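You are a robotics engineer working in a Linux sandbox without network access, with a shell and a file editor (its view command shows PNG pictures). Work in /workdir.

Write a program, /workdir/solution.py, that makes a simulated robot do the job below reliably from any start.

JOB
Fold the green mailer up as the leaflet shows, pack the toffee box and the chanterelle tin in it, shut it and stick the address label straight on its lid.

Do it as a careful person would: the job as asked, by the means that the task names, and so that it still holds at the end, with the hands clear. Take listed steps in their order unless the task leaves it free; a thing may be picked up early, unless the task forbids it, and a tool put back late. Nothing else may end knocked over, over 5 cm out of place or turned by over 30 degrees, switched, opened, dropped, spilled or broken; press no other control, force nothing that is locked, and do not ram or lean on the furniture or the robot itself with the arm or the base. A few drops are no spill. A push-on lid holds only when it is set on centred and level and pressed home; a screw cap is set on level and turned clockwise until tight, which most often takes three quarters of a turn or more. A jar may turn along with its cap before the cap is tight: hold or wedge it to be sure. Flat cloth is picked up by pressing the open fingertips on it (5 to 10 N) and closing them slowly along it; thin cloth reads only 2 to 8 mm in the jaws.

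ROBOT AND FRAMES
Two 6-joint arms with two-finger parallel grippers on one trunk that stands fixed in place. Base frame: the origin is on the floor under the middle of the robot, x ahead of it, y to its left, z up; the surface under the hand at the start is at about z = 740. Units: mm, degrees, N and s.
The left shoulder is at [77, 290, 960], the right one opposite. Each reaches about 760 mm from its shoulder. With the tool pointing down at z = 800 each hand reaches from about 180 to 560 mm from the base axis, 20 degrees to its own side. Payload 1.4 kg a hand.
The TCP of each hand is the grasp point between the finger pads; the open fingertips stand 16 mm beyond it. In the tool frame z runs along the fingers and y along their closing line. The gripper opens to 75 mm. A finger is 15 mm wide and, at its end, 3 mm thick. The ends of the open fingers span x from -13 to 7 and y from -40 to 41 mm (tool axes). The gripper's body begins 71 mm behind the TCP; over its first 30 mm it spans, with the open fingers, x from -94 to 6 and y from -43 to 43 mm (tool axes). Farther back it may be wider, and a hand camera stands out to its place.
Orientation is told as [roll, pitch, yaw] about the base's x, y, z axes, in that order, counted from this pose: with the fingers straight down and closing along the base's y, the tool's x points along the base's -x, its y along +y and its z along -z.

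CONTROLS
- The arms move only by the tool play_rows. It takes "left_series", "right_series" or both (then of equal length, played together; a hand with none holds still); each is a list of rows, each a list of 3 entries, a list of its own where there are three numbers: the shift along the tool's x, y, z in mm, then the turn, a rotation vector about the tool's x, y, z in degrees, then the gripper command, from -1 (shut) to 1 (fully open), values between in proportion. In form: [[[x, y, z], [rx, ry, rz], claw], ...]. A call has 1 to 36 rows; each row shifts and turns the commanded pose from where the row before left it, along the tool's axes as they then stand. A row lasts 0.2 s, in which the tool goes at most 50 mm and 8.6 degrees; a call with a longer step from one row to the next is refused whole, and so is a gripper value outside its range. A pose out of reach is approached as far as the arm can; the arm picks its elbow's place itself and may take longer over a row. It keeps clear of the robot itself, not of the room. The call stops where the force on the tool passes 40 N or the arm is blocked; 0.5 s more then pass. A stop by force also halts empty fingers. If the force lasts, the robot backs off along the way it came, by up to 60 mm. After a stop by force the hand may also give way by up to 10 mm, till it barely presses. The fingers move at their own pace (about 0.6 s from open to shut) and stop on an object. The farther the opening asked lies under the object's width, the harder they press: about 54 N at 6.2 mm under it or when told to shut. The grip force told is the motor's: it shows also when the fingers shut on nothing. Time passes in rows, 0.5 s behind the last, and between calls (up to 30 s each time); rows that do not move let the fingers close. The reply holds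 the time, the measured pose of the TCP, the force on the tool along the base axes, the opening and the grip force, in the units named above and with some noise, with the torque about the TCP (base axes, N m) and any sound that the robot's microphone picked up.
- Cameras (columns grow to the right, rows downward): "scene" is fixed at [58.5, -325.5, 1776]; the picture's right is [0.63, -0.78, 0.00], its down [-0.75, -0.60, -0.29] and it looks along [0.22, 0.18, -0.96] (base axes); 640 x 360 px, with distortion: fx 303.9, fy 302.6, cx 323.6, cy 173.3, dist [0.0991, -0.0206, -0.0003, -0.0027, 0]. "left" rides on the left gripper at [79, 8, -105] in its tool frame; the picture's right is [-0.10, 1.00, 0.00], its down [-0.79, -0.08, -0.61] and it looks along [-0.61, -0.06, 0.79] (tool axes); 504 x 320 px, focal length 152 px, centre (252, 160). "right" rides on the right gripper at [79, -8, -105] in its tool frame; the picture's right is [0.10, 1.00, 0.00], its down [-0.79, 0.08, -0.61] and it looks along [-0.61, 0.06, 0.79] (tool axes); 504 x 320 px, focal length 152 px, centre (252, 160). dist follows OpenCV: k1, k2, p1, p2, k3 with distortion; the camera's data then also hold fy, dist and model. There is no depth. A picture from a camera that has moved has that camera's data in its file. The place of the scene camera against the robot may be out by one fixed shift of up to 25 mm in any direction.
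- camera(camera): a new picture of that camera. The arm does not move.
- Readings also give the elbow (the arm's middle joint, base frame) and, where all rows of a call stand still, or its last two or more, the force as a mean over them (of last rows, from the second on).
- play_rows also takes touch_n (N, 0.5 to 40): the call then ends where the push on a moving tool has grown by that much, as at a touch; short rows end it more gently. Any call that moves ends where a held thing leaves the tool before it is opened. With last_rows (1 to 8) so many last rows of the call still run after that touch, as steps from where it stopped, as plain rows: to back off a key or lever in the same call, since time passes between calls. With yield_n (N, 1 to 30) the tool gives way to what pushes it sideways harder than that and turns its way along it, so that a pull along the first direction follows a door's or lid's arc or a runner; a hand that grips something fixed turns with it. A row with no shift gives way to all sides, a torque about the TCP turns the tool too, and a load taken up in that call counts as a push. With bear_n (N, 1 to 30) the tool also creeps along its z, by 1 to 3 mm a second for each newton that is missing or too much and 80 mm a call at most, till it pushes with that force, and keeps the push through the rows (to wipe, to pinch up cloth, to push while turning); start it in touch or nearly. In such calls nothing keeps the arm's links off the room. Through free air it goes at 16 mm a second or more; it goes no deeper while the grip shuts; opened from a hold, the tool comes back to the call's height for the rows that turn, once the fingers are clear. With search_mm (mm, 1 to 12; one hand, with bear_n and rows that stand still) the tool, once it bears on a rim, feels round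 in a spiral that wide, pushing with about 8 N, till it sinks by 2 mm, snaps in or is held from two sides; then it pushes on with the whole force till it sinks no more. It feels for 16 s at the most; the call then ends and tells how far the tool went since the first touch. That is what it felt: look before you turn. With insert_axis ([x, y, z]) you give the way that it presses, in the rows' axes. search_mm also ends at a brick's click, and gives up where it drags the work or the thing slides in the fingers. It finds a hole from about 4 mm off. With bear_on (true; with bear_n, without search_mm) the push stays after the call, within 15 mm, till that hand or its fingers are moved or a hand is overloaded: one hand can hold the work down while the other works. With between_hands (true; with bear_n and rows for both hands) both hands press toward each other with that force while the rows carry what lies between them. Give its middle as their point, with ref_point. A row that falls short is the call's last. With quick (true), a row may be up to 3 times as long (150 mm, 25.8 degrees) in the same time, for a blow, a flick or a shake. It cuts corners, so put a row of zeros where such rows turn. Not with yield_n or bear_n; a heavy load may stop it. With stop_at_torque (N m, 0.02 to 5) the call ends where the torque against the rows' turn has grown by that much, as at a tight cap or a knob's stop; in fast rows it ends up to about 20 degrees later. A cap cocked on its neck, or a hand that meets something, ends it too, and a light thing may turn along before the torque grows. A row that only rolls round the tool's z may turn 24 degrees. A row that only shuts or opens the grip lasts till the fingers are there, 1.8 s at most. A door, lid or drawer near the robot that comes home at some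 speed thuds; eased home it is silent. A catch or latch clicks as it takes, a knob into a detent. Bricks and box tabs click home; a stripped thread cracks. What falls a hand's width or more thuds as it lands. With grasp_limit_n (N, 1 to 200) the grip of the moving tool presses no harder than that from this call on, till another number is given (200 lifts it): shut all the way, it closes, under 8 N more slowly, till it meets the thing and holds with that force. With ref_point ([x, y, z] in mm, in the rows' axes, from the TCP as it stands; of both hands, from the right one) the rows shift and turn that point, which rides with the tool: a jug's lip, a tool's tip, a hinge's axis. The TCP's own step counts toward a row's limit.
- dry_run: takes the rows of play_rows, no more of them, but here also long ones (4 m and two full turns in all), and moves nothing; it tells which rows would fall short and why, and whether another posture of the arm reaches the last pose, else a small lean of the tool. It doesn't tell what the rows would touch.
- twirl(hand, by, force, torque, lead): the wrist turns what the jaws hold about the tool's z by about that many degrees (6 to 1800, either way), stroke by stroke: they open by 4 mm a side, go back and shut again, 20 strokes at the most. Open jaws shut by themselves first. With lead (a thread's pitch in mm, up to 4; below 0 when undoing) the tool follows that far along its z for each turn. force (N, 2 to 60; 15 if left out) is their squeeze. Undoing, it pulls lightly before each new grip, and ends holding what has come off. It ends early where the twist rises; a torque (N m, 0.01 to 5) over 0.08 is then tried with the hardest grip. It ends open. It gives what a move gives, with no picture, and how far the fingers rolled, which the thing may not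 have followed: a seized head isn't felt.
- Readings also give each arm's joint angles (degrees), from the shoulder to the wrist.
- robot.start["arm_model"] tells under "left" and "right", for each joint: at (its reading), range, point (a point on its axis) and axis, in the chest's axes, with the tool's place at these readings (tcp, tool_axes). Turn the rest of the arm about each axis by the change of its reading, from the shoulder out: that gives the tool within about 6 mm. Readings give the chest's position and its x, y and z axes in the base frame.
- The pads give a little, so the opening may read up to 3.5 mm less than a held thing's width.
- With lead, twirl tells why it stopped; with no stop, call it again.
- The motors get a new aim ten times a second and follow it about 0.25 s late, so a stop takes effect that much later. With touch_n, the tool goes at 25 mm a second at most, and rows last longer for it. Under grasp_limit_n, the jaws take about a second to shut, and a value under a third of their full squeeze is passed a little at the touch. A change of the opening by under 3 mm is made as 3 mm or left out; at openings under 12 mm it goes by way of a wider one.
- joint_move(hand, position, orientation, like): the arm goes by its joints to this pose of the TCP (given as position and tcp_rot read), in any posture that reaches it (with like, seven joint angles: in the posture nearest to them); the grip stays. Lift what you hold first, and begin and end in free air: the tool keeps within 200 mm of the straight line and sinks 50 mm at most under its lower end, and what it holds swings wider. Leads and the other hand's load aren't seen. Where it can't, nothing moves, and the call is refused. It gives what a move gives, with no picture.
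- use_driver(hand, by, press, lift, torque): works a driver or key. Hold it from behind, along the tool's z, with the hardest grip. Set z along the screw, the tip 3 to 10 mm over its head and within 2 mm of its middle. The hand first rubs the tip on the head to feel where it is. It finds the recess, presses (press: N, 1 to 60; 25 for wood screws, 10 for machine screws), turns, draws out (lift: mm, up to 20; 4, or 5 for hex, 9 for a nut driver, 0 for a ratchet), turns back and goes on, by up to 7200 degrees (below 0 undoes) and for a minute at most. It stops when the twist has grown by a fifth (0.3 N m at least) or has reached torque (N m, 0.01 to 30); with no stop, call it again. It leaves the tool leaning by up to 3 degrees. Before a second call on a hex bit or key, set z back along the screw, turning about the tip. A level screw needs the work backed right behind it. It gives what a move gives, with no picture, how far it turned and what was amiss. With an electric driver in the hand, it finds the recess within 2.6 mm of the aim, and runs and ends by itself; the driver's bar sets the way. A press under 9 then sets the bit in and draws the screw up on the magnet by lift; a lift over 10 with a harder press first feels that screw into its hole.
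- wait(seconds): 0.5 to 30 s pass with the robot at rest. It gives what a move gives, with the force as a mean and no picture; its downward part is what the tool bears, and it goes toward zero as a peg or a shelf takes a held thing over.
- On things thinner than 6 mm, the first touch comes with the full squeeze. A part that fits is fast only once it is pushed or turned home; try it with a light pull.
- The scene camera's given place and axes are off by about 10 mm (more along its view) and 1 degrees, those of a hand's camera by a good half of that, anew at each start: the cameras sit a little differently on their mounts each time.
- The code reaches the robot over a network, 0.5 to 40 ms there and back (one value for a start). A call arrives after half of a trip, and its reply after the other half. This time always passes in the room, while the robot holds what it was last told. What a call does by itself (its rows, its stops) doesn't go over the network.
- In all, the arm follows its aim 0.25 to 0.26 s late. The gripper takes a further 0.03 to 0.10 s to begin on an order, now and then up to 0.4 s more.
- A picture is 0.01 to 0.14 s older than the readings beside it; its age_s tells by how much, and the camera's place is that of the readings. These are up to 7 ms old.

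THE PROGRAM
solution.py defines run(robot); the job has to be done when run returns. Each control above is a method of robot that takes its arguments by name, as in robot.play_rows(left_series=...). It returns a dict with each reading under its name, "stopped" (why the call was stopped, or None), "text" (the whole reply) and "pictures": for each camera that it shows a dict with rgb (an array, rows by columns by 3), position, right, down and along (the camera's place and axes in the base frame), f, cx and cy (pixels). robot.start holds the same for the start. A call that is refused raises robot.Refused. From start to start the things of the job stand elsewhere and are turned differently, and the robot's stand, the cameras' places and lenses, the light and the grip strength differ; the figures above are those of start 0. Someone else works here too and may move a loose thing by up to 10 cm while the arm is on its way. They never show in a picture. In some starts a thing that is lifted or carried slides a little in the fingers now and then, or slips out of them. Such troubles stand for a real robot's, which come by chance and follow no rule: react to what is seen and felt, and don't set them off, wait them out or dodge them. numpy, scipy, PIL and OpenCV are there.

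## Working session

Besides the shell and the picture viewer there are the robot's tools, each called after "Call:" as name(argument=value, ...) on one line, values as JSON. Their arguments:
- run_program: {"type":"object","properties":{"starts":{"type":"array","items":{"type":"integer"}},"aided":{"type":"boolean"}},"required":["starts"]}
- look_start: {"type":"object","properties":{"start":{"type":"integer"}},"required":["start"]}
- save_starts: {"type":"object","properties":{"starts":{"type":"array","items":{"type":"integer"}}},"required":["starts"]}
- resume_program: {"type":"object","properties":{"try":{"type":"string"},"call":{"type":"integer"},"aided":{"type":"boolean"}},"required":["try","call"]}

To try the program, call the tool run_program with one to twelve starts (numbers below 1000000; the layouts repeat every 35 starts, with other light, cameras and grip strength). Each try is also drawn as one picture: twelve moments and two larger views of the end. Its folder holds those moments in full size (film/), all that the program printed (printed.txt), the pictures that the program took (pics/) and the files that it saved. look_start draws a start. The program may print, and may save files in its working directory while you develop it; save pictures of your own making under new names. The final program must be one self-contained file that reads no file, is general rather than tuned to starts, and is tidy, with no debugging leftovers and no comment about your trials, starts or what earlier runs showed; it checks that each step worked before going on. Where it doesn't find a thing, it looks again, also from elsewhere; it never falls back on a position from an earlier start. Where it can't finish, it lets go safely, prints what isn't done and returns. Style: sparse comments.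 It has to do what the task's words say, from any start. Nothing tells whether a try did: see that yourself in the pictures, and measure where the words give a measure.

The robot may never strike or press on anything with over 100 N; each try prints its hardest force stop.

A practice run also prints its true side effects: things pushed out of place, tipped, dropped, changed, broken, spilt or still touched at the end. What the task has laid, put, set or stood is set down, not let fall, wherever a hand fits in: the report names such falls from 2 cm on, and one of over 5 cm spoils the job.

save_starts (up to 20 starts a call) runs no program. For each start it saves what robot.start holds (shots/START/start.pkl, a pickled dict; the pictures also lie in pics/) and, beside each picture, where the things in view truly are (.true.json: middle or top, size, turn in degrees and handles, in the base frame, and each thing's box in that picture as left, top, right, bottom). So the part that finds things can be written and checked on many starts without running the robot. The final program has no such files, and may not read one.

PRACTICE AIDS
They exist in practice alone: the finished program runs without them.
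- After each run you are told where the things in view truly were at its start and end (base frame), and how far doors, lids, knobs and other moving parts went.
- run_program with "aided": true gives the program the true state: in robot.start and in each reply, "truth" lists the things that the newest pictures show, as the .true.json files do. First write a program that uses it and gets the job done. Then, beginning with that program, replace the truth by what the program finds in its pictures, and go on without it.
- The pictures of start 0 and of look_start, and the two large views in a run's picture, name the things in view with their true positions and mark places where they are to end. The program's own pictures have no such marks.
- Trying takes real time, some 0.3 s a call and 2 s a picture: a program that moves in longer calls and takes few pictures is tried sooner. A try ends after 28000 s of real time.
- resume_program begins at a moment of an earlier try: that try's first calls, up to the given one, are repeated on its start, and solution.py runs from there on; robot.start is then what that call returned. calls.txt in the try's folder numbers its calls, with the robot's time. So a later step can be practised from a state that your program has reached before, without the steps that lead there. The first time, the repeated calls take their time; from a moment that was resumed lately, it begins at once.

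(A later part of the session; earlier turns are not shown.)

```bash
cd /workdir; cat src/a_base.py
```

```text
"""Fold the green mailer, pack it, shut it and stick the address label on its lid."""
from collections import namedtuple
from functools import lru_cache

import cv2
import numpy as np
from scipy.ndimage import map_coordinates
from scipy.spatial import ConvexHull, cKDTree
from scipy.spatial.transform import Rotation

TABLE = 740.0
X, Y, Z = np.eye(3)
POINTING_DOWN = np.diag([-1.0, 1.0, -1.0])
TIP = np.array([1.5, 0.0, 16.0])
OPEN = 75.0
JOINT_STIFFNESS = np.array([400, 360, 300, 14, 14, 11.0])  # N m / rad
TILTS = np.array(sorted(range(-30, 55, 5), key=abs))[:, None]
PLATFORM_FRONT, PLATFORM_BOTTOM, PLATFORM_TOP = 162, 785, 850


class Setback(Exception):
    """Something went wrong; the step may be tried again."""


# ---------------------------------------------------------------- geometry

def vec(*values):
    return np.array(values, float)


def sin(deg):
    return np.sin(np.radians(deg))


def cos(deg):
    return np.cos(np.radians(deg))


def wrap(deg):
    return (deg + 180) % 360 - 180


def norm(v):
    return np.linalg.norm(v, axis=-1)


def turn(axis, deg=None):
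    """Rotation about an axis; without an angle the axis is a rotation vector in degrees."""
    length = norm(axis)
    if length < 1e-9:
        return np.eye(3)
    x, y, z = np.asarray(axis) / length
    cross = np.array([[0, -z, y], [z, 0, -x], [-y, x, 0]])
    deg = length if deg is None else deg
    return np.eye(3) + sin(deg) * cross + (1 - cos(deg)) * cross @ cross


def rotvec(R):
    return Rotation.from_matrix(R).as_rotvec(degrees=True)


def grid(*axes):
    return np.stack(np.meshgrid(*axes, indexing="ij"), -1).reshape(-1, len(axes))


def block(xs, ys, zs):
    return grid(xs, ys, zs).astype(float)


def interpolated(keys, spacing=(15, 15, 6)):
    parts = [np.linspace(a, b, int(np.abs((b - a) / spacing).max()) + 2)[1:] for a, b in zip(keys, keys[1:])]
    return np.vstack([keys[0], *parts])


Pose = namedtuple("Pose", "p R gap force")


def pose(at, pitch=0, lean=0, yaw=0, gap=0, force=(0, 0, 0), finger=0):
    """A fingertip pose, told for the left hand; the right hand takes its mirror image.

    The tip leads away from the robot by pitch and toward the other hand by lean; yaw swings
    the camera outward. With finger = -1 or 1 the place is that of one finger, not the middle.
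    """
    axis = vec(np.tan(np.radians(pitch)), -np.tan(np.radians(lean)), -1)
    tilt = turn(np.cross(-Z, axis), np.degrees(np.arccos(1 / norm(axis))))
    R = tilt @ turn(Z, -yaw) @ POINTING_DOWN
    return Pose(vec(*at) - finger * gap / 2 * R[:, 1], R, gap, vec(*force))


def shifted(p, by, **changes):
    return p._replace(p=p.p + by, **changes)


class Frame:
    def __init__(self, origin, R):
        self.origin, self.R = origin, R

    @classmethod
    def on_table(cls, x, y, heading, height=0):
        return cls(vec(x, y, TABLE + height), turn(Z, heading))

    @property
    def heading(self):
        return np.degrees(np.arctan2(self.R[1, 0], self.R[0, 0]))

    @property
    def place(self):
        return vec(*self.origin[:2], self.heading)

    def world(self, points):
        return np.asarray(points, float) @ self.R.T + self.origin

    def local(self, points):
        return (np.asarray(points, float) - self.origin) @ self.R

    def sub(self, at=(0, 0, 0), axis=Z, deg=0):
        return Frame(self.world(at), self.R @ turn(axis, deg))

    def put(self, poses, side=1):
        m = vec(1, side, 1)
        return [Pose(self.world(p.p * m), self.R @ (p.R * np.outer(m, m)), p.gap, self.R @ (p.force * m))
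                for p in poses]


BASE = Frame.on_table(0, 0, 0)


def camera_frame(picture):
    axes = np.array([picture[name] for name in ("right", "down", "along")]).T
    return Frame(vec(*picture["position"]), Rotation.from_matrix(axes).as_matrix())


def gripper_parts(gap):
    """Corners of the gripper's convex parts, in the tool's axes from the fingertip."""
    outline = [(-3.5, 16, 2.5), (-13, 4, 5), (-30, -15, 10), (-52, -41, 19), (-91, -53, 27)]
    parts = [np.vstack([block([x, 7], [s * gap / 2, s * min(gap / 2 + thick, 62)], [z]) for x, z, thick in pair])
             for s in (1, -1) for pair in (outline[:4], outline[3:])]
    parts += [block([-94, 8], [-48, 48], [-62, -90]), block([-73, -13], [-30, 30], [-90, -200]),
              block([0, 80], [-8, 8], [-110, -124]), block([72, 100], [-22, 22], [-100, -128])]
    return [part - TIP for part in parts]


@lru_cache(maxsize=None)
def gripper_shape(gap):
    """Points on the gripper, and the faces of each of its parts."""
    parts = gripper_parts(gap)
    points = [(part + np.roll(part, shift, 0)) / 2 for part in parts for shift in (0, 1, 4)]
    return np.vstack(points), [ConvexHull(part).equations for part in parts]


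def gripper_points(poses):
    return np.vstack([gripper_shape(round(p.gap))[0] @ p.R.T + p.p for p in poses])


def clearance(p, points):
    """How far the gripper keeps from the points, at least."""
    local = (points - p.p) @ p.R
    local = np.vstack([local[norm(local) < 260], 260 * Z])
    return min((local @ faces[:, :3].T + faces[:, 3]).max(1).min() for faces in gripper_shape(round(p.gap))[1])


# -------------------------------------------------------------------- arms

class Arm:
    """Kinematics of one arm, with the joint and camera offsets found by calibration."""

    def __init__(self, start, name):
        self.name, self.side = name, 1 if name == "left" else -1
        model, chest = start["arm_model"][name], np.array(start["chest position"])
        used = [0, 1, 3, 4, 5, 6]
        points, axes = np.array(model["point"])[used] + chest, np.array(model["axis"])[used]
        tcp, R = np.array(model["tcp"]) + chest, np.array(model["tool_axes"]).T
        wrist = points[5] + axes[5] * ((points[4] - points[5]) @ axes[5])
        self.base = points[0] * (1, 1, 0)
        self.shoulder = vec(norm((points[1] - self.base)[:2]), 0, points[1][2])
        self.links = norm(np.diff([points[1], points[2], points[3], wrist], axis=0))
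        self.hand = (tcp - wrist) @ R + TIP
        self.limits = np.tile([-360.0, 360.0], (6, 1))
        now = self.inverse(tcp + R @ TIP, R)[0]
        sense = np.sign((self.forward(now)[3] * axes).sum(1))[:, None]
        span = np.array(model["range"])[used] - np.array(model["at"])[used, None]
        self.limits = np.sort(now[:, None] + sense * span)
        self.offsets, self.mount, self.stand = np.zeros(6), np.zeros(6), Frame(np.zeros(3), np.eye(3))
        self.table = None  # the table's colour in this arm's camera
        self.read(start)
        self.command, self.goal = self.reading, self.now
        tip, R = self.reading
        camera = camera_frame(start["pictures"][name])
        self.seat = Frame((camera.origin - tip) @ R, R.T @ camera.R)

    def forward(self, q):
        """Fingertip, tool axes, joint places and joint axes at these angles."""
        swing = turn(Z, q[0])
        places = [self.base, self.base + swing @ self.shoulder]
        for length, slope in zip(self.links, np.cumsum(q[1:4])):
            places.append(places[-1] + swing @ vec(sin(slope), 0, cos(slope)) * length)
        wrist = swing @ turn(Y, slope)
        R = wrist @ turn(X, q[4]) @ turn(Z, q[5])
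        axes = [Z] + [swing[:, 1]] * 3 + [wrist[:, 0], R[:, 2]]
        return places[-1] + R @ self.hand, R, np.array(places + places[-1:]), np.array(axes)

    def inverse(self, p, R):
        """Joint angles and their least distance from a limit; takes stacks of poses too."""
        w = p - R @ self.hand - self.base
        swing = np.arctan2(w[..., 1], w[..., 0])
        c, s = np.cos(swing)[..., None], np.sin(swing)[..., None]
        ahead, across = c * R[..., 0, :] + s * R[..., 1, :], c * R[..., 1, :] - s * R[..., 0, :]
        slope = np.arctan2(ahead[..., 2], R[..., 2, 2]) % (2 * np.pi)
        a, b, last = self.links
        r = norm(w[..., :2]) - self.shoulder[0] - last * np.sin(slope)
        z = w[..., 2] - self.shoulder[2] - last * np.cos(slope)
        bend = np.arccos(np.clip((r * r + z * z - a * a - b * b) / (2 * a * b), -1, 1))
        upper = np.arctan2(r, z) - np.arctan2(b * np.sin(bend), a + b * np.cos(bend))
        q = np.degrees(np.stack([swing, upper, bend, slope - upper - bend, -np.arcsin(across[..., 2].clip(-1, 1)),
                                 np.arctan2(across[..., 0], across[..., 1])], -1))
        margin = np.minimum(q - self.limits[:, 0], self.limits[:, 1] - q).min(-1)
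        return q, np.minimum(margin, (a + b - np.hypot(r, z)) / 2)

    def solve(self, p, R):
        """Motor angles that truly bring the fingertip to this pose, and their margin."""
        q, margin = self.inverse(self.stand.local(p), self.stand.R.T @ R)
        q = q - self.offsets
        return q, np.minimum(margin, np.minimum(q - self.limits[:, 0], self.limits[:, 1] - q).min(-1))

    def margin(self, poses):
        return self.solve(np.array([p.p for p in poses]), np.array([p.R for p in poses]))[1].min()

    def aim(self, goal):
        """Motor angles for a pose, wound up so that the soft joints push with its force."""
        q = self.solve(goal.p, goal.R)[0]
        tip, _, places, axes = self.forward(q)
        return q + np.degrees(np.cross(axes, (tip - places) / 1000) @ goal.force / JOINT_STIFFNESS)

    def true_pose(self, q):
        tip, R = self.forward(q + self.offsets)[:2]
        return Pose(self.stand.world(tip), self.stand.R @ R, self.gap, np.zeros(3))

    @property
    def now(self):
        return self.true_pose(self.joints)

    def read(self, reply):
        R = Rotation.from_euler("xyz", reply[self.name + "_tcp_rot"], degrees=True).as_matrix() @ POINTING_DOWN
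        self.reading = np.array(reply[self.name + "_position"]) + R @ TIP, R
        self.joints = self.inverse(*self.reading)[0]
        self.gap = reply[self.name + "_finger_gap"]

    def eased(self, poses):
        """The poses, tilted as little as brings them well within reach."""
        out = np.mean([p.p for p in poses], 0) - self.base
        tilts = Rotation.from_rotvec(TILTS * np.cross(out, Z) / norm(out[:2]), degrees=True).as_matrix()
        margins = self.solve(np.array([p.p for p in poses]), tilts[:, None] @ np.array([p.R for p in poses]))[1]
        return [p._replace(R=tilts[np.minimum(margins.min(1), 10).argmax()] @ p.R) for p in poses]

    def sweep(self, poses):
        """The poses that the hand passes on its way, joint by joint, through these."""
        angles, gap = [self.solve(p.p, p.R)[0] for p in poses], max(p.gap for p in poses)
        return [self.true_pose(q)._replace(gap=gap) for q in interpolated(angles, (2.5, 2.5, 3, 6, 6, 8))]

    def hull(self):
        """Convex parts of the gripper and the arm where they are now."""
        p = self.now
        joints = self.stand.world(self.forward(self.joints + self.offsets)[2][1:5])
        cube = block([-42, 42], [-42, 42], [-42, 42])
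        return ([part @ p.R.T + p.p for part in gripper_parts(self.gap)]
                + [np.vstack([a + cube, b + cube]) for a, b in zip(joints, joints[1:])])


class Hands:
    """Plays fingertip poses on both arms and keeps track of what they were last told."""

    def __init__(self, robot):
        self.robot = robot
        self.left, self.right = self.arms = [Arm(robot.start, name) for name in ("left", "right")]
        self.heard = ""

    def update(self, reply):
        for arm in self.arms:
            arm.read(reply)
        self.heard += "".join(line for line in reply.get("text", "").splitlines() if line.startswith("heard"))
        return reply

    def other(self, arm):
        return self.right if arm is self.left else self.left

    def wait(self, seconds):
        self.update(self.robot.wait(seconds=seconds))

    def go(self, arm, poses, step=15, **options):
        return self.play({arm: self.straight(arm, poses, step)}, **options)

    def go_both(self, paths, step=15):
        return self.play({arm: self.straight(arm, poses, step) for arm, poses in paths.items()})

    def travel(self, paths):
        """Moves through free air, joint by joint, so that the way is always within reach."""
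        return self.play({arm: self.by_joints(arm, poses) for arm, poses in paths.items()})

    def grip(self, arm, gap, **options):
        return self.go(arm, [arm.goal._replace(gap=gap)], **options)

    def settle(self, arm, goal):
        """Goes to a pose in free air and takes up what the joints' friction leaves over."""
        self.go(arm, [goal], 8)
        self.go(arm, [shifted(goal, np.clip(goal.p - arm.now.p, -6, 6))], 8)

    @staticmethod
    def between(start, end, step):
        spin = rotvec(start[1].T @ end[1])
        n = int(max(norm(end[0] - start[0]) / step, norm(spin) / 8)) + 1
        return [(start[0] + (end[0] - start[0]) * t, start[1] @ turn(spin * t)) for t in np.arange(1, n + 1) / n]

    def straight(self, arm, poses, step):
        path, last = [], arm.command
        for arm.goal in poses:
            end = arm.forward(arm.aim(arm.goal))[:2]
            path += [(*p, arm.goal.gap) for p in self.between(last, end, step)]
            last = end
        return path

    def by_joints(self, arm, poses):
        path, last = [], arm.command
        for arm.goal in poses:
            q0, q1 = arm.inverse(*last)[0], arm.aim(arm.goal)
            n = int(np.abs((q1 - q0) * (1.5, 1.5, 1.5, 1, 1, 1)).max() / 7) + 1
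            for q in np.linspace(q0, q1, n + 1)[1:]:
                path += [(*p, arm.goal.gap) for p in self.between(last, arm.forward(q)[:2], 46)]
                last = path[-1][:2]
        return path

    @staticmethod
    def rows(arm, path):
        rows, (p0, R0) = [], arm.command
        for p, R, gap in path:
            shift = ((p - R @ TIP) - (p0 - R0 @ TIP)) @ R0
            rows.append([shift.tolist(), rotvec(R0.T @ R).tolist(), float(np.clip(gap / OPEN * 2 - 1, -1, 1))])
            p0, R0 = p, R
        return rows

    def play(self, paths, **options):
        """Plays the paths together; False if a hand was stopped for good or fell short."""
        for _ in range(4):
            n = max(map(len, paths.values()))
            paths = {arm: path + path[-1:] * (n - len(path)) for arm, path in paths.items()}
            for first in range(0, n, 36):
                part = {arm: path[first:first + 36] for arm, path in paths.items()}
                series = {arm.name + "_series": self.rows(arm, path) for arm, path in part.items()}
                reply = self.update(self.robot.play_rows(**series, **options))
                for arm, path in part.items():
                    arm.command = path[-1][:2]
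                short = "short by" in reply["text"]
                if reply["stopped"] or short:
                    break
            else:
                return True
            # After a stop the robot counts further rows from where the hands are.
            for arm in self.arms if reply["stopped"] else part:
                arm.command = arm.reading
            if short or "left the tool" not in reply["stopped"]:
                return False
            done = first + np.argmin(sum(norm([p[0] - arm.reading[0] for p in path]) for arm, path in part.items()))
            paths = {arm: self.between_rows(arm, path[done:]) for arm, path in paths.items()}
            for arm in set(self.arms) - set(paths):
                paths[arm] = self.straight(arm, [arm.goal], 15)
        return False

    def between_rows(self, arm, path):
        return [(*p, path[0][2]) for p in self.between(arm.command, path[0], 15)] + path[1:]
```

```bash
cd /workdir; cat src/c_moves.py
```

```text
# --------------------------------------------------------------- the moves
# Told for the left hand, in the mailer's frame unless another is given.

LEFT, RIGHT = 1, -1
LOCAL = Frame(np.zeros(3), np.eye(3))
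SIDEWAYS = LOCAL.sub((0, 30, 0), Z, -90)


class Stroke:
    """One piece of handwork: through the air to hover, then enter, work and leave."""

    def __init__(self, side, hover, enter, work=(), leave=(), frame=LOCAL, step=12):
        self.side, self.step = side, step
        self.hover, self.enter, self.work, self.leave = (frame.put(p, side) for p in (hover, enter, work, leave))
        self.poses = self.hover + self.enter + self.work + self.leave


def level(y, z, lean, push=0, down=0, pitch=0):
    return pose((0, y, z), pitch, lean, force=(0, -push, -down))


def behind(hinge, angle, radius, lean, force=0, pitch=0):
    """The finger behind a wall that stands at this angle, pushing it on."""
    return level(hinge + radius * cos(angle) + 4 * sin(angle), radius * sin(angle) - 4 * cos(angle), lean,
                 force * sin(angle), -force * cos(angle), pitch)


def hold_down(side, y, lean):
    return Stroke(side, [level(y, 70, lean)], [level(y, 25, lean)],
                  [level(y, 8, lean), level(y, 3, lean, 0, 5), level(y, 3, lean, 0, 12), level(y, 3, lean, 2, 22)],
                  [level(y, 3, lean), level(y + 5, 85, lean)], SIDEWAYS, 8)


def nudge(side, hinge, length):
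    """Lifts a flat flap by friction on its edge, so that it keeps a gap for a finger."""
    def lifting(angle, push):
        return level(hinge + 2 + length * cos(angle), 2 + length * sin(angle), min(-12, -2 - angle), push)

    edge = hinge + length
    return Stroke(side, [level(edge + 19, 60, -5)],
                  [level(edge + out, z, -12, push, down)
                   for out, z, push, down in ((18, 25, 0, 0), (7, 4, 0, 0), (7, 0, 0, 5), (2, 0, 3, 5), (2, 0, 11, 5))],
                  [lifting(angle, 11) for angle in np.linspace(0, 27, 8)[1:]],
                  [lifting(18, 6.6), lifting(9, 3.3), lifting(4, 0), level(edge + 18, 15, -12)], SIDEWAYS)


FRONT_HOLD, FRONT_NUDGE = hold_down(LEFT, 18, 45), nudge(RIGHT, HALF_DEPTH, WALL)
FRONT_RAISE = Stroke(
    RIGHT, [level(135, 40, 35)], [level(135, 15, 35), level(124.5, 2, 35), level(112.5, 2, 35)],
    [behind(HALF_DEPTH, angle, 52, 35, 4) for angle in (20, 40, 60, 80, 100, 120, 135, 146)],
    [behind(HALF_DEPTH, *spec) for spec in ((120, 52, 35, 2), (95, 52, 35), (70, 55, 35))] + [level(106, 95, 20)],
    SIDEWAYS, 15)
TUCK_HOLD, TUCK_NUDGE = hold_down(RIGHT, -170, 45), nudge(LEFT, TUCK_HINGE, TUCK)
BACK_HOLD = hold_down(RIGHT, 12, 15)
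BACK_RAISE = Stroke(
    LEFT, [level(297, 40, 35)], [level(297, 15, 35), level(286.5, 2, 35), level(270.5, 2, 35)],
    [behind(HALF_DEPTH, *spec) for spec in (
        (15, 210, 35, 1), (30, 205, 45, 1), (45, 200, 60, 1), (60, 185, 63, 1), (72, 130, 63, 2), (78, 80, 58, 3),
        (85, 46, 55, 5), (105, 44, 50, 7), (120, 44, 48, 9), (135, 44, 45, 11), (146, 44, 45, 13),
        (155, 44, 45, 16), (162, 44, 45, 19))],
    [behind(HALF_DEPTH, *spec) for spec in ((140, 46, 45, 6), (120, 48, 48, 3), (95, 48, 52), (70, 48, 58))]
    + [level(147, 35, 55), level(235, 60, 40), level(260, 130, 15)], SIDEWAYS, 15)


def pinch_front(side, lean):
    def at(x, z, gap, down=0):
        return pose((x, 45 + (z - 29) * sin(lean), z), 0, lean, 90, gap, (0, 0, -down))
    return Stroke(side, [at(-62, 95, 36)], [at(-60, 29, 36)], [at(-60, 29, 0), at(-HALF_DEPTH, 29, 0, 8)],
                  [at(-HALF_DEPTH, 29, 36), at(-60, 105, 36)], step=15)


LEFT_PINCH, RIGHT_PINCH = pinch_front(LEFT, 15), pinch_front(RIGHT, 40)


def fold_ear(side, end, angle=0):
    """end: 1 for the back ear, -1 for the front one; angle: how it stands."""
    def at(angle, force=0, radius=38):
        return pose((end * (HALF_DEPTH - radius * sin(angle - 10)), 90 + radius * cos(angle - 10), 13),
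                    np.interp(angle, [45, 120], [15, 30]) if end > 0 else 30, np.interp(angle, [-40, 20], [52, 45]),
                    force=(-end * force * cos(angle), -force * sin(angle), 0))

    first = min(angle, 0) - 22
    outside = at(first - 3, 0, 60)
    return Stroke(side, [pose((outside.p[0], 175, 45), 25, 50)], [outside, at(first)],
                  [at(a, 2) for a in np.linspace(first + 15, 142, 12)],
                  [at(110, 1), at(90, 0, 42), at(70, 0, 52), at(90)._replace(p=vec(0, 150, 50))], step=15)


def level_ear(back):
    """Draws the back wall upright by its left ear, which would else stand in the side wall's way."""
    def at(angle, gap, z=40, down=0):
        return LOCAL.sub((HALF_DEPTH, 0, 0), Y, 90 - angle).put([pose((-36, 91, z), 33, gap=gap, force=(0, 0, -down))])[0]
    return Stroke(LEFT, [at(back, 45, 100)], [at(back, 45), at(back, 0)], [at(92, 0, down=2)],
                  [at(92, 30), at(88, 30, 100)], step=10)


def slip_under(side):
    return Stroke(side, [level(245, 45, 35, pitch=10)], [level(238, 6, 35, pitch=10), level(207, 5, 35, pitch=10)])


def roll_wall(side):
    """Raises the outer wall and rolls the inner one over it with the open jaws.

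    They sink as they shut, so that the finger's friction draws the inner wall down to its slots.
    """
    def rolling(angle, lean, gap):
        return pose((0, 89 - 42 * sin(angle) + 5 * cos(angle), WALL + 42 * cos(angle) + 5 * sin(angle)), 30, lean, 0, gap,
                    (0, -3 * cos(angle), -3 * sin(angle)), finger=-1)

    return Stroke(
        side, [],
        [behind(HALF_WIDTH, angle, 105, lean, force, pitch) for angle, pitch, lean, force in (
            (15, 10, 35, 1), (30, 10, 40, 1), (45, 15, 50, 1), (60, 20, 50, 1), (75, 25, 45, 1), (90, 30, 35, 2))]
        + [rolling(*spec) for spec in ((0, 35, 15), (5, 33, 30), (10, 30, 45), (15, 27, 60), (20, 24, 74), (30, 20, 74),
                                       (45, 15, 74), (60, 10, 74), (75, 5, 74), (90, 0, 74), (100, 0, 74))],
        [pose((0, 89.5, z), 30, gap=gap, force=(0, 0, -2)) for z, gap in (
            (45, 74), (32, 74), (24, 74), (23, 55), (22, 40), (21, 30), (19, 23), (16, 18), (13, 14), (10, 0))],
        [pose((0, 89.5, 12), 30, gap=40), pose((-10, 89.5, 85), 25, gap=40)], step=8)


def press_ridge(side):
    def at(z, down=0):
        return pose((-10, 89.5, z), 25, force=(0, 0, -down))
    return Stroke(side, [at(90)], [at(LID_HEIGHT)], [at(LID_HEIGHT, 20)], [at(95)], step=5)


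SIDE_HOLD = Stroke(LEFT, [pose((-10, 89.5, 90), 30, gap=45)], [pose((0, 89.5, 30), 30, gap=45)],
                   [pose((0, 89.5, 30), 30), pose((0, 89.5, 30), 30, -3, force=(0, 0, -6))],
                   [pose((0, 89.5, 30), 30, gap=45), pose((-10, 89.5, 95), 30, gap=45)], step=15)


def pick_up(tilt, gap):
    """In a frame whose y runs along the thing."""
    def at(z, gap):
        return pose((0, 0, z), 0, tilt, 90, gap)
    return Stroke(LEFT, [at(95, gap)], [at(35, gap), at(8, gap)], [at(8, 0)], [at(110, 0)])


def lay_in(tilt, height, gap):
    def at(x, y, z, gap=0, down=0):
        return pose((x, y, z), 0, tilt, 90, gap, (0, 0, -down))
    return Stroke(LEFT, [at(-10, 220, 110)], [at(-5, 0, 95)], [at(0, 0, height + 20), at(0, 0, height + 8, down=2)],
                  [at(0, 0, height + 8, gap), at(0, 0, 100, gap)])


def lid_frame(angle):
    """z runs up the lid, x out of its top; angle 0 is upright, 90 shut."""
    return LOCAL.sub((HALF_DEPTH, 0, 62.5), Y, -angle)


LID_WORK = 15


def at_lid_side(x, y, z, gap=0, force=(0, 0, 0), finger=0):
    return pose((x, y, z), 0, 66, 90, gap, force, finger)


def grab_lid(angle):
    """Takes the lid by its side and swings it from this angle to where its flaps are folded."""
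    lid = lid_frame(angle)
    swing = zip(np.linspace(angle, LID_WORK, 8), [0] + [2] * 6 + [8])
    return Stroke(RIGHT, lid.put([pose((10, 150, 60), 15, 60, 90, 70)]),
                  lid.put([pose((10, 110, 50), 8, 64, 90, 70), at_lid_side(8, 68, 42, 70), at_lid_side(0, 68, 42, 30),
                           at_lid_side(0, 68, 42)]),
                  [lid_frame(a).put([at_lid_side(0, 68, 42, force=(0, 0, -down))])[0] for a, down in swing],
                  lid_frame(LID_WORK).put([at_lid_side(0, 68, 42, 40), at_lid_side(0, 165, 80, 40)]), step=15)


def curling(angle, radius, force):
    """Inner finger's place across and beyond a lid flap's hinge, its push, and the opening that clears the lid."""
    force *= np.interp(angle, [-10, 15, 100, 130], [0, 1, 1, 0.7])
    return (4 * cos(angle) - radius * sin(angle), radius * cos(angle) + 4 * sin(angle),
            -force * cos(angle), -force * sin(angle), 60 if angle <= 90 else min(60, radius * sin(angle) + 22))


def fold_tuck():
    """The flap is left short of a right angle: its spring against the front wall keeps the lid shut."""
    def at(angle, radius=40, force=7.5):
        x, z, fx, fz, gap = curling(angle, radius, force)
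        return pose((x, 20, LID_DEPTH + z), 5, 12, 90, gap, (fx, 0, fz), finger=-1)

    return Stroke(LEFT, [pose((30, 30, 180), 5, 12, 90, 60, finger=-1)], [at(-30)], [at(angle) for angle in range(-15, 121, 15)],
                  [at(95, 40, 2), at(70, 40, 0), at(40, 50, 0), pose((0, 60, 180), 5, 12, 90, 60, finger=-1)],
                  lid_frame(LID_WORK), 10)


def fold_wing(side):
    def at(angle, radius, force):
        x, y, fx, fy, gap = curling(angle, radius, force)
        return at_lid_side(x, LID_HALF_WIDTH + y, 43, gap, (fx, fy, 0), finger=-1)

    return Stroke(side, [at_lid_side(40, 165, 70, 50, finger=-1)],
                  [at_lid_side(38, 118, 43, 50, finger=-1)]
                  + [at(angle, np.interp(angle, [70, 130], [38, 28]), 5) for angle in range(-15, 136, 15)],
                  [at_lid_side(-6, 60, 43, 24), at_lid_side(-1.5, 57, 43), at_lid_side(-1.5, 57, 43, force=(0, 0, -8))],
                  [at(150, 25, 0), at(120, 25, 0), at(90, 25, 0), pose((-25, 150, 70), 10, 60, 90, 50, finger=-1)],
                  lid_frame(LID_WORK), 10)


def steer_tuck(lid=55, tuck=70):
    """A finger at the front wall that stops the box from sliding, then guides the tuck flap inside."""
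    def at(*p, force=(0, 0, 0)):
        return Pose(vec(*p), turn(X, -40) @ pose(p, 36, 0, 90).R, 0, vec(*force))

    def on_flap(angle, force):
        flap = lid_frame(lid).sub((0, 0, LID_DEPTH), Y, -angle)
        return at(*flap.world((4, 20, 42)), force=-force * flap.R[:, 0])

    sweep = zip(np.linspace(min(tuck, 90) - 22, 110, 6), np.linspace(0, 3.5, 6))
    return Stroke(LEFT, [at(-95, 70, 100)], [at(-72, 5, 40), at(-60, 5, 35)],
                  [at(-85, 15, 50), at(-100, 20, 105)] + [on_flap(*spec) for spec in sweep],
                  [at(-72, 35, 84), at(-100, 100, 120)], step=10)


def push_lid(angle=-5):
    def at(angle, force):
        lid = lid_frame(angle)
        return pose(lid.world((7, 0, np.interp(angle, [20, 55, 75, 85], [85, 65, 65, 85]))), 0, 50, 15, 0, -force * lid.R[:, 0])
    return Stroke(RIGHT, [pose((100, 130, 170), 15, 45)], [at(min(angle, -3) - 12, 0)] + [at(a, 4) for a in (10, 30, 45, 56)],
                  [at(62, 5), at(68, 5), at(74, 5)], [at(80, 4), at(85, 4), at(90, 4), at(90, 12)], step=8)


def peel(pitch, yaw):
    """In the label's frame: the near finger bends the tab up, the jaws take it and draw the label off."""
    def at(x, z, gap):
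        return pose((TAB - LABEL_LENGTH / 2 + x, 0, z), pitch, 0, yaw, gap, finger=-np.sign(yaw))
    return Stroke(RIGHT, [at(-42, 70, 60)], [at(-38, -18, 60), at(-18, -18, 60)],
                  [at(-14, -8, 50), at(-10, 0, 35), at(-6, 5, 20), at(-4, 7, 10), at(-3, 7, 0)],
                  [at(-3, 20, 0), at(10, 50, 0), at(35, 85, 0), at(35, 130, 0)], step=5)


LABEL_PLACE = vec(0, -19, LID_HEIGHT)


def lay_label(yaw, far_edge=(0, 0, 97)):
    """far_edge: the middle of the label's far edge, in the tool's axes from the fingertip."""
    R = LOCAL.put([pose((0, 0, 0), 25, 0, yaw)], RIGHT)[0].R
    touch = (LABEL_PLACE + X * LABEL_LENGTH / 2 - R @ far_edge) * (1, -1, 1)

    def at(x, z, gap=0):
        return pose((touch[0] + x, touch[1], LID_HEIGHT + z), 25, 0, yaw, gap)

    high = touch[2] - LID_HEIGHT
    return Stroke(RIGHT, [at(0, high + 30)], [at(0, high + 8), at(0, high - 3)],
                  [at(-10, 75), at(-24, 53), at(-36, 32), at(-44, 17)],
                  [at(-44, 17, 16), at(-58, 11, 16), at(-66, 9, 16), at(-90, 9, 16), at(-110, 70, 16)], step=4)


def on_lid(x, y, z, down=0):
    return pose((x, y, LID_HEIGHT + z), 0, 55, 90, force=(0, 0, -down))


BOX_HOLD = Stroke(LEFT, [on_lid(45, 130, 60)], [on_lid(45, 80, 10)], [on_lid(45, 80, 0, 15)], [on_lid(45, 80, 40)], step=8)


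def wipe(y):
    return Stroke(LEFT, [on_lid(45, y, 40)], [on_lid(45, y, 5), on_lid(45, y, 0, 8)], [on_lid(-50, y, 0, 8)],
                  [on_lid(-50, y, 40)], step=10)
```

```bash
cd /workdir; cat src/b_vision.py
```

```text
# -------------------------------------------------------------- the mailer
# Its frame: origin under the middle of the floor, x toward the lid, y to the left.

HALF_DEPTH, HALF_WIDTH, WALL = 56.5, 93, 61
LID_DEPTH, LID_HALF_WIDTH, LID_HEIGHT = 110.5, 82.5, 64
TUCK_HINGE, TUCK = 228, 52


def mailer_panels():
    """name: (parent, point on the hinge, hinge axis, outline in the flat blank)"""
    def both(half):
        return half + [(x, -y) for x, y in half[::-1]]

    panels = {
        "floor": (None, None, None, both([(-56.5, 93), (56.5, 93)])),
        "front": ("floor", (-56.5, 0), Y, both([(-117.5, 90), (-56.5, 90)])),
        "back": ("floor", (56.5, 0), -Y, both([(56.5, 90), (117.5, 90)])),
        "lid": ("back", (117.5, 0), -Y, both([(117.5, 82.5), (228, 82.5)])),
        "tuck": ("lid", (228, 0), -Y, both([(228, 78), (262, 78), (271, 75.5), (277.5, 69), (280, 60)])),
    }
    ear = [(59, 90), (59, 140.5), (99.5, 140.5), (114.5, 115.5), (114.5, 90)]
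    wing = [(119.5, 82.5), (122.5, 96), (129.5, 108), (144, 122.5), (163, 133), (201.5, 133), (218.5, 82.5)]
    for hand, s in (("left ", 1), ("right ", -1)):
        for name, parent, hinge, outline in (
                ("front ear", "front", 90, [(-x, y) for x, y in ear]),
                ("back ear", "back", 90, ear),
                ("wing", "lid", 82.5, wing),
                ("outer", "floor", 93, [(-57, 93), (57, 93), (57, 154), (-57, 154)]),
                ("ridge", hand + "outer", 154, [(-53.5, 154), (53.5, 154), (53.5, 161), (-53.5, 161)]),
                ("inner", hand + "ridge", 161, [(-53.5, 161), (53.5, 161), (51.5, 220.5), (-51.5, 220.5)])):
            panels[hand + name] = (parent, (0, s * hinge), s * X, [(x, s * y) for x, y in outline])
    return panels


PANELS = mailer_panels()


def lifted(points, z):
    return np.c_[points, np.broadcast_to(z, len(points))].astype(float)


def border(outline, spacing=6):
    """Points along an outline, and its direction at each."""
    corners = np.array(outline, float)
    points, directions = [], []
    for a, b in zip(corners, np.roll(corners, -1, 0)):
        n = max(1, int(norm(b - a) / spacing))
        points.append(a + (b - a) * ((np.arange(n) + 0.5) / n)[:, None])
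        directions.append(np.tile((b - a) / norm(b - a), (n, 1)))
    return np.vstack(points), np.vstack(directions)


def interior(outline, spacing=24):
    corners = np.array(outline, np.float32)
    points = grid(*[np.linspace(a + 3, b - 3, int((b - a) / spacing) + 1) for a, b in zip(corners.min(0), corners.max(0))])
    return points[[cv2.pointPolygonTest(corners, tuple(map(float, p)), False) > 0 for p in points]]


BORDERS = {name: border(panel[3]) for name, panel in PANELS.items()}
INTERIORS = {name: interior(panel[3]) for name, panel in PANELS.items()}
SLABS = {name: np.vstack([lifted(panel[3], z) for z in (-1.5, 1.5)]) for name, panel in PANELS.items()}


def panel_frames(frame, folds):
    frames = {"floor": frame.sub((0, 0, 1.5))}
    for name, (parent, hinge, axis, _) in list(PANELS.items())[1:]:
        frames[name] = frames[parent]
        if folds.get(name):
            R, point = turn(axis, folds[name]), vec(*hinge, 0)
            frames[name] = Frame(frames[parent].world(point - R @ point), frames[parent].R @ R)
    return frames


def card_points(frame, folds, rim=True):
    return np.vstack([f.world(lifted(BORDERS[name][0][::2] if rim else INTERIORS[name], 0))
                      for name, f in panel_frames(frame, folds).items()])


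# ------------------------------------------------------------------ vision

class View:
    """A picture from a hand's camera."""

    def __init__(self, hands, arm):
        picture = hands.robot.camera(camera=arm.name)["pictures"][arm.name]
        told = camera_frame(picture)
        R = told.R @ arm.seat.R.T
        self.arm, self.joints = arm, arm.inverse(told.origin - R @ arm.seat.origin, R)[0]
        self.focal, self.centre = picture["f"], vec(picture["cx"], picture["cy"]) - 0.5
        self.rgb = cv2.GaussianBlur(picture["rgb"].astype(np.float32), (0, 0), 0.7)
        self.red = self.rgb[..., 0]
        self.size = vec(*self.red.shape[::-1])
        self.locate()
        self.hidden = cv2.dilate(self.paint(arm.hull()[:6] + hands.other(arm).hull()), np.ones((5, 5), np.uint8)) > 0
        # Colours are told against the table's, which takes out the light and the camera's cast.
        seen = self.rgb[~self.hidden & (self.paint([block([200, 620], [-450, 450], [TABLE])]) > 0)]
        if arm.table is not None:
            ratio = np.log((seen + 6) / (arm.table + 6))
            seen = seen[(np.ptp(ratio, axis=1) < 0.1) & (ratio[:, 0] > -0.5)]
        self.table = np.median(seen[seen[:, 0] >= np.percentile(seen[:, 0], 70)], axis=0) if len(seen) > 500 else arm.table
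        arm.table = self.table if arm.table is None else arm.table
        self.log = np.log((self.rgb + 6) / (self.table + 6))
        self.green = self.log[..., 1] - self.log[..., 0]
        self.card = np.where(self.green > 0.33, 1.0, np.where(self.red > 0.35 * self.table[0], -1.0, 0.0))
        self.card[self.hidden & (self.card < 0)] = 0

    def locate(self):
        hand = self.arm.true_pose(self.joints)
        seat, mount = self.arm.seat, self.arm.mount
        self.in_hand = Frame(seat.origin + mount[:3], turn(mount[3:]) @ seat.R)
        self.camera = Frame(hand.p + hand.R @ self.in_hand.origin, hand.R @ self.in_hand.R)

    def pixels(self, points, camera=None):
        q = (camera or self.camera).local(points)
        return q[..., :2] / np.maximum(q[..., 2:], 10) * self.focal + self.centre

    def on_plane(self, pixels, height):
        rays = lifted((pixels - self.centre) / self.focal, 1) @ self.camera.R.T
        return self.camera.origin + rays * (TABLE + height - self.camera.origin[2]) / np.minimum(rays[:, 2:], -0.05)

    @staticmethod
    def sample(image, pixels, order=1):
        return map_coordinates(image, [pixels[..., 1], pixels[..., 0]], order=order, cval=0)

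    def paint(self, parts, scale=1):
        """Mask of convex parts, each given by its corners."""
        mask = np.zeros((self.size[::-1] * scale).astype(int), np.uint8)
        for part in parts:
            if self.camera.local(part)[:, 2].max() > 20:
                corners = np.clip((self.pixels(part) + 0.5) * scale - 0.5, -9000, 9000) * 16
                cv2.fillConvexPoly(mask, cv2.convexHull(corners.astype(np.int32)), 1, shift=4)
        return mask

    def overlap(self, frame, folds):
        mask = self.paint([f.world(SLABS[name]) for name, f in panel_frames(frame, folds).items()])
        return self.card[mask > 0].sum()

    def silhouette(self, frames):
        """Points of the card's rim that stand against the background, with their normals in the picture."""
        mask = self.paint([f.world(SLABS[name]) for name, f in frames.items()], 2)
        points, normals = {}, [np.zeros((0, 2))]
        for name, (along, direction) in BORDERS.items():
            under, over, onward = (self.pixels(frames[name].world(lifted(p, z)))
                                   for p, z in ((along, -1.5), (along, 1.5), (along + direction, 1.5)))
            n = (onward - over)[:, ::-1] * (1, -1) / (norm(onward - over)[:, None] + 1e-9)
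            n *= np.sign(((over - over.mean(0)) * n).sum(1))[:, None]
            upper = ((over - under) * n).sum(1) > 0
            q = np.where(upper[:, None], over, under)
            good = (q > 3).all(1) & (q < self.size - 4).all(1) & (self.sample(self.hidden, q, 0) == 0)
            for distance in (-2.5, 1.2, 2.5, 4):
                good &= (self.sample(mask, (q + n * distance + 0.25) * 2) > 0) == (distance < 0)
            if good.any():
                points[name] = lifted(along, np.where(upper, 1.5, -1.5))[good]
                normals.append(n[good])
        return points, np.vstack(normals)

    def agrees(self, frames):
        """For each point of the card's rim, whether there is green inside it and none outside."""
        points, normals = self.silhouette(frames)
        q = self.pixels(np.vstack([np.zeros((0, 3))] + [frames[name].world(p) for name, p in points.items()]))
        return (self.sample(self.green, q - 3 * normals) > 0.33) & (self.sample(self.green, q + 3 * normals) < 0.33)

    def edges(self, q, normals, reach, label=False):
        """How far along its normal the edge lies from each point, and whether one is there."""
        t = np.arange(-reach - 3, reach + 3.01, 0.5)
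        line = q[:, None] + normals[:, None] * t[None, :, None]
        red = self.sample(self.red, line) / self.table[0]
        if label:
            inside, red = red[:, 2:-10] > 0.55, -red
        else:
            green = self.sample(self.green, line)
            inside = (green[:, 1:-11] > 0.33) & (green[:, 11:-1] < 0.3) & (red[:, 11:-1] > 0.42)
        rise, t = (red[:, 8:-4] - red[:, 4:-8]) * inside, t[6:-6]
        best = (np.minimum(rise, 0.33) * np.exp(-0.5 * (t / reach) ** 2) + rise * 0.02).argmax(1)
        weight = np.maximum(red[:, 7:-5] - red[:, 5:-7], 0) ** 2 * (np.abs(t - t[best][:, None]) <= 2)
        return (weight * t).sum(1) / (weight.sum(1) + 1e-9), rise[np.arange(len(q)), best] > 0.11


def fit_edges(match, start, spread, reaches):
    """Robust fit of a model to edges. match(x, reach) gives a projection function and the edges it met."""
    x, spread = np.array(start, float), np.array(spread, float)
    for reach in reaches:
        project, distance, found = match(x, reach)
        if found.sum() < 8:
            return x, 0, 0
        here = project(x)
        J = np.array([(project(x + step) - here) / 0.05 for step in np.eye(len(x)) * 0.05]).T
        change = np.zeros(len(x))
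        for i in range(8):
            error = distance - J @ change
            weight = found / (1 + (error / max(0.6, reach * 0.7 ** (i + 1))) ** 2)
            change = np.linalg.solve(J.T @ (J * weight[:, None]) + np.diag(4 / spread ** 2),
                                     J.T @ (weight * distance) - 4 * (x - start) / spread ** 2)
        x += change
    close = (found > 0) & (np.abs(error) < 1.5)
    return x, close.sum(), close.mean()


def card_matcher(views, state):
    """For fit_edges; state(x) gives the frames of the mailer's panels."""
    def match(x, reach):
        frames = state(x)
        rims = [(view, *view.silhouette(frames)) for view in views]
        rims = [rim for rim in rims if rim[1]]

        def pixels(x):
            frames = state(x)
            return [view.pixels(np.vstack([frames[name].world(p) for name, p in points.items()]))
                    for view, points, _ in rims]

        def project(x):
            return np.concatenate([(q * rim[2]).sum(1) for q, rim in zip(pixels(x), rims)])

        met = [view.edges(q, normals, reach) for q, (view, _, normals) in zip(pixels(x), rims)]
        distance, found = np.hstack(met) if met else np.zeros((2, 0))
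        return project, distance + 0.3, found
    return match


def search(maps, points, weights, xs, ys, headings):
    """The place, out of those given, where a pattern of weighted points best fits the views' maps."""
    places, best = lifted(grid(xs, ys), 0), (-np.inf, None)
    for heading in headings:
        placed = points @ turn(Z, heading).T + places[:, None]
        score = sum(view.sample(image, view.pixels(placed), 0) @ weights for view, image in maps)
        best = max(best, (score.max(), (*places[score.argmax(), :2], heading)))
    return np.array(best[1], float)


def search_near(maps, points, weights, near, shift, spin, steps):
    offsets = np.linspace(-1, 1, steps)
    return search(maps, points, weights, near[0] + shift * offsets, near[1] + shift * offsets,
                  near[2] + spin * offsets[::2])


def find_card(views, folds, near=None):
    points = card_points(BASE, folds, rim=False)
    pattern = [(view, view.card) for view in views], points, np.ones(len(points))
    if near is None:
        near = search(*pattern, np.arange(240, 700, 20), np.arange(-300, 400, 20), range(-180, 180, 10))
    else:
        near = search_near(*pattern, near, 120, 40, 21)
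    return search_near(*pattern, near, 20, 8, 13)


def fit_card(views, place, folds):
    """Place and fold angles from the edges, with the number and share of rim points that agree."""
    names = [name for name in folds if name.split()[-1] not in ("ridge", "inner")]

    def angles(x):
        return {**folds, **dict(zip(names, x[3:]))}

    match = card_matcher(views, lambda x: panel_frames(Frame.on_table(*x[:3]), angles(x)))
    x, count, _ = fit_edges(match, [*place, *(folds[name] for name in names)],
                            [12, 12, 5] + [7] * len(names), (12, 9, 6, 4, 3, 2))
    agree = np.concatenate([view.agrees(panel_frames(Frame.on_table(*x[:3]), angles(x))) for view in views])
    return x[:3], angles(x), count, agree.sum() / max(len(agree), 1)


def scan_fold(views, frame, folds, name, angles):
    """The angle of one fold that best covers the green; the expected one where the views cannot tell."""
    def score(angle):
        cover = sum(view.overlap(frame, {**folds, name: angle}) for view in views)
        return cover - 1.5 * min(abs(angle - folds[name]), 40)
    return max([folds[name], *angles], key=score)


GOODS = {"toffee box": (110, 45, 18), "chanterelle tin": (90, 52, 18)}


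def coloured(view, name):
    red, green, blue = np.moveaxis(view.log, -1, 0)
    if name == "toffee box":
        return (red - green > 0.35) & (red - blue > 0.2) & (green - blue < 0.3) & (red > -1.5)
    return (green - blue > 0.24) & (red - green > -0.03) & (red - green < 0.55) & (red > -0.9)


def find_good(views, name):
    """Its footprint is where the coloured outline, cast on its top and on the table, overlaps."""
    length, width, height = GOODS[name]
    best = (28, None)
    for view in views:
        mask = cv2.morphologyEx(coloured(view, name).astype(np.uint8), cv2.MORPH_CLOSE, np.ones((5, 5)))
        for contour in cv2.findContours(mask, cv2.RETR_EXTERNAL, cv2.CHAIN_APPROX_NONE)[0]:
            rim = contour[:, 0].astype(float)
            if len(rim) < 30 or (rim < 1).any() or (rim > view.size - 2).any():
                continue
            hull = cv2.convexHull(contour)[:, 0].astype(float)
            area, shape = cv2.intersectConvexConvex(*(view.on_plane(hull, z)[:, :2].astype(np.float32) for z in (0, height)))
            if area < 0.6 * length * width:
                continue
            (x, y), (a, b), angle = cv2.minAreaRect(shape)
            error = abs(max(a, b) - length) + abs(min(a, b) - width) + norm(view.camera.origin - (x, y, TABLE)) / 40
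            error += 5 * view.sample(view.hidden, rim, 0).any()
            if error < best[0] and 170 < x < 800 and -350 < y < 750:
                best = error, Frame.on_table(x, y, angle + 90 * (b > a))
    return best[1]


LABEL_LENGTH, LABEL_WIDTH, TAB, FEEDER_HEIGHT = 114, 76, 24, 75


def label_rim(inset):
    x, y = LABEL_LENGTH / 2 - inset, LABEL_WIDTH / 2 - inset
    return border([(-x, -y), (x, -y), (x, y), (-x, y)], 5)


def fit_label(views, frame_of, start, spread, beyond):
    """Fits the label's bright outline, from beyond on toward its far end, against a darker ground."""
    points, along = (a[label_rim(0)[0][:, 0] > beyond] for a in label_rim(0))
    points, outward = lifted(points, 0), lifted(along[:, ::-1] * (1, -1), 0)

    def match(x, reach):
        def pixels(x, p=points):
            return np.array([view.pixels(frame_of(x).world(p)) for view in views])
        q = pixels(x)
        run = pixels(x, points + lifted(along, 0)) - q
        n = run[..., ::-1] * (1, -1) / norm(run)[..., None]
        n *= np.sign(((pixels(x, points + outward) - q) * n).sum(-1))[..., None]
        seen = np.array([(view.sample(~view.hidden, p, 0) > 0) for view, p in zip(views, q)])
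        distance, found = np.hstack([view.edges(p[s], m[s], reach, True) for view, p, m, s in zip(views, q, n, seen)])
        return lambda x: (pixels(x) * n).sum(-1)[seen], distance, found
    return fit_edges(match, start, spread, (5, 4, 3, 2, 2))


def find_label(views):
    """The label's frame on the feeder, x pointing away from the tab; None if it is not seen."""
    inner, outer = label_rim(9)[0][::2], label_rim(-9)[0][::2]
    outer = outer[outer[:, 0] > -25]
    pattern = ([(view, np.where(view.hidden, 0, np.clip(view.red / view.table[0] * 5 - 3, -1, 1))) for view in views],
               lifted(np.vstack([inner, outer]), TABLE + FEEDER_HEIGHT),
               np.r_[np.full(len(inner), 1 / len(inner)), np.full(len(outer), -1 / len(outer))])
    near = search(*pattern, np.arange(190, 720, 9), np.arange(-600, -80, 9), range(-70, 71, 10))
    near = search_near(*pattern, near, 12, 9, 13)
    place, count, share = fit_label(views, lambda x: Frame.on_table(*x, FEEDER_HEIGHT), near, (8, 8, 5), -28)
    return Frame.on_table(*place, FEEDER_HEIGHT) if count > 30 and share > 0.7 else None


def table_edges(views):
    """The near and left edges (normal, offset) of what has the table's colour in most sightings."""
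    xs, ys = np.arange(120, 560, 12), np.arange(-500, 800, 12)
    spots = lifted(grid(xs, ys), TABLE)
    votes = np.zeros((2, len(spots)))
    for view in views:
        level = view.log.mean(2)
        plain = (np.abs(view.log - level[..., None]).max(2) < 0.09) & (level > -0.3)
        q = view.pixels(spots)
        seen = (view.sample(~view.hidden, q, 0) > 0) & (norm(spots - view.camera.origin) < 600)
        votes += [seen * view.sample(plain, q, 0), seen]
    bare = (votes[0] > 0.7 * votes[1] + 0.5).reshape(len(xs), -1).astype(np.uint8)
    bare = cv2.morphologyEx(bare, cv2.MORPH_OPEN, np.ones((3, 3)))
    lines = ConvexHull(spots[bare.ravel() > 0, :2]).equations
    return lines[(lines[:, 0] < -0.9) | (lines[:, 1] > 0.9)]


def fingertips(views):
    """Pixels of both open fingertips: what stays dark in all of one hand's pictures."""
    light = np.max([view.rgb.max(2) / view.table.max() for view in views], axis=0)
    tips = []
    for x, y in np.round(views[0].pixels(FINGER_CORNERS, views[0].in_hand)).astype(int):
        patch = cv2.resize(light[y - 22:y + 26, x - 20:x + 20], None, fx=4, fy=4, interpolation=cv2.INTER_CUBIC)
        dark = patch < (np.percentile(patch, 5) + np.percentile(patch, 70)) / 2
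        labels = cv2.connectedComponents(dark.astype(np.uint8))[1]
        rows, columns = np.nonzero(labels == np.bincount(labels[dark]).argmax())
        apex = vec(columns[rows < rows.min() + 4].mean(), rows.min())
        tips.append((apex + 0.5) / 4 - 0.5 + (x - 20, y - 22))
    return np.array(tips)


FINGER_CORNERS = np.array([[4.5, -39.8, 0], [4.5, 39.8, 0]])


def calibrate(arms, views, place):
    """Fits joint offsets, camera mounts and the robot's stance to pictures of the flat blank."""
    own = [[view for view in views if view.arm is arm] for arm in arms]
    tips = np.concatenate([fingertips(group).ravel() for group in own])

    def state(x):
        for arm, errors in zip(arms, x[6:].reshape(2, 12)):
            arm.offsets, arm.mount = errors[:6], errors[6:]
            arm.stand = Frame(vec(0, 0, TABLE + x[3]) - turn(vec(*x[4:6], 0)) @ (Z * TABLE), turn(vec(*x[4:6], 0)))
        for view in views:
            view.locate()
        return panel_frames(Frame.on_table(*x[:3]), {})

    def tip_pixels():
        return np.concatenate([g[0].pixels(FINGER_CORNERS, g[0].in_hand).ravel() for g in own])

    def match(x, reach):
        project, distance, found = card_matcher(views, state)(x, reach)
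        return (lambda x: np.r_[project(x), tip_pixels()],
                np.r_[distance, tips - tip_pixels()], np.r_[found, np.full(len(tips), 30)])

    start = np.r_[place, 4, 0, 1, np.zeros(24)]
    spread = [30, 30, 8, 4, 0.4, 0.7] + [1.5, 1, 1, 3, 2, 3, 5, 5, 5, 0.5, 0.5, 0.5] * 2
    x, _, share = fit_edges(match, start, spread, (28, 22, 16, 12, 8, 5, 3, 2, 2))
    state(x)
    return x[:3], share
```

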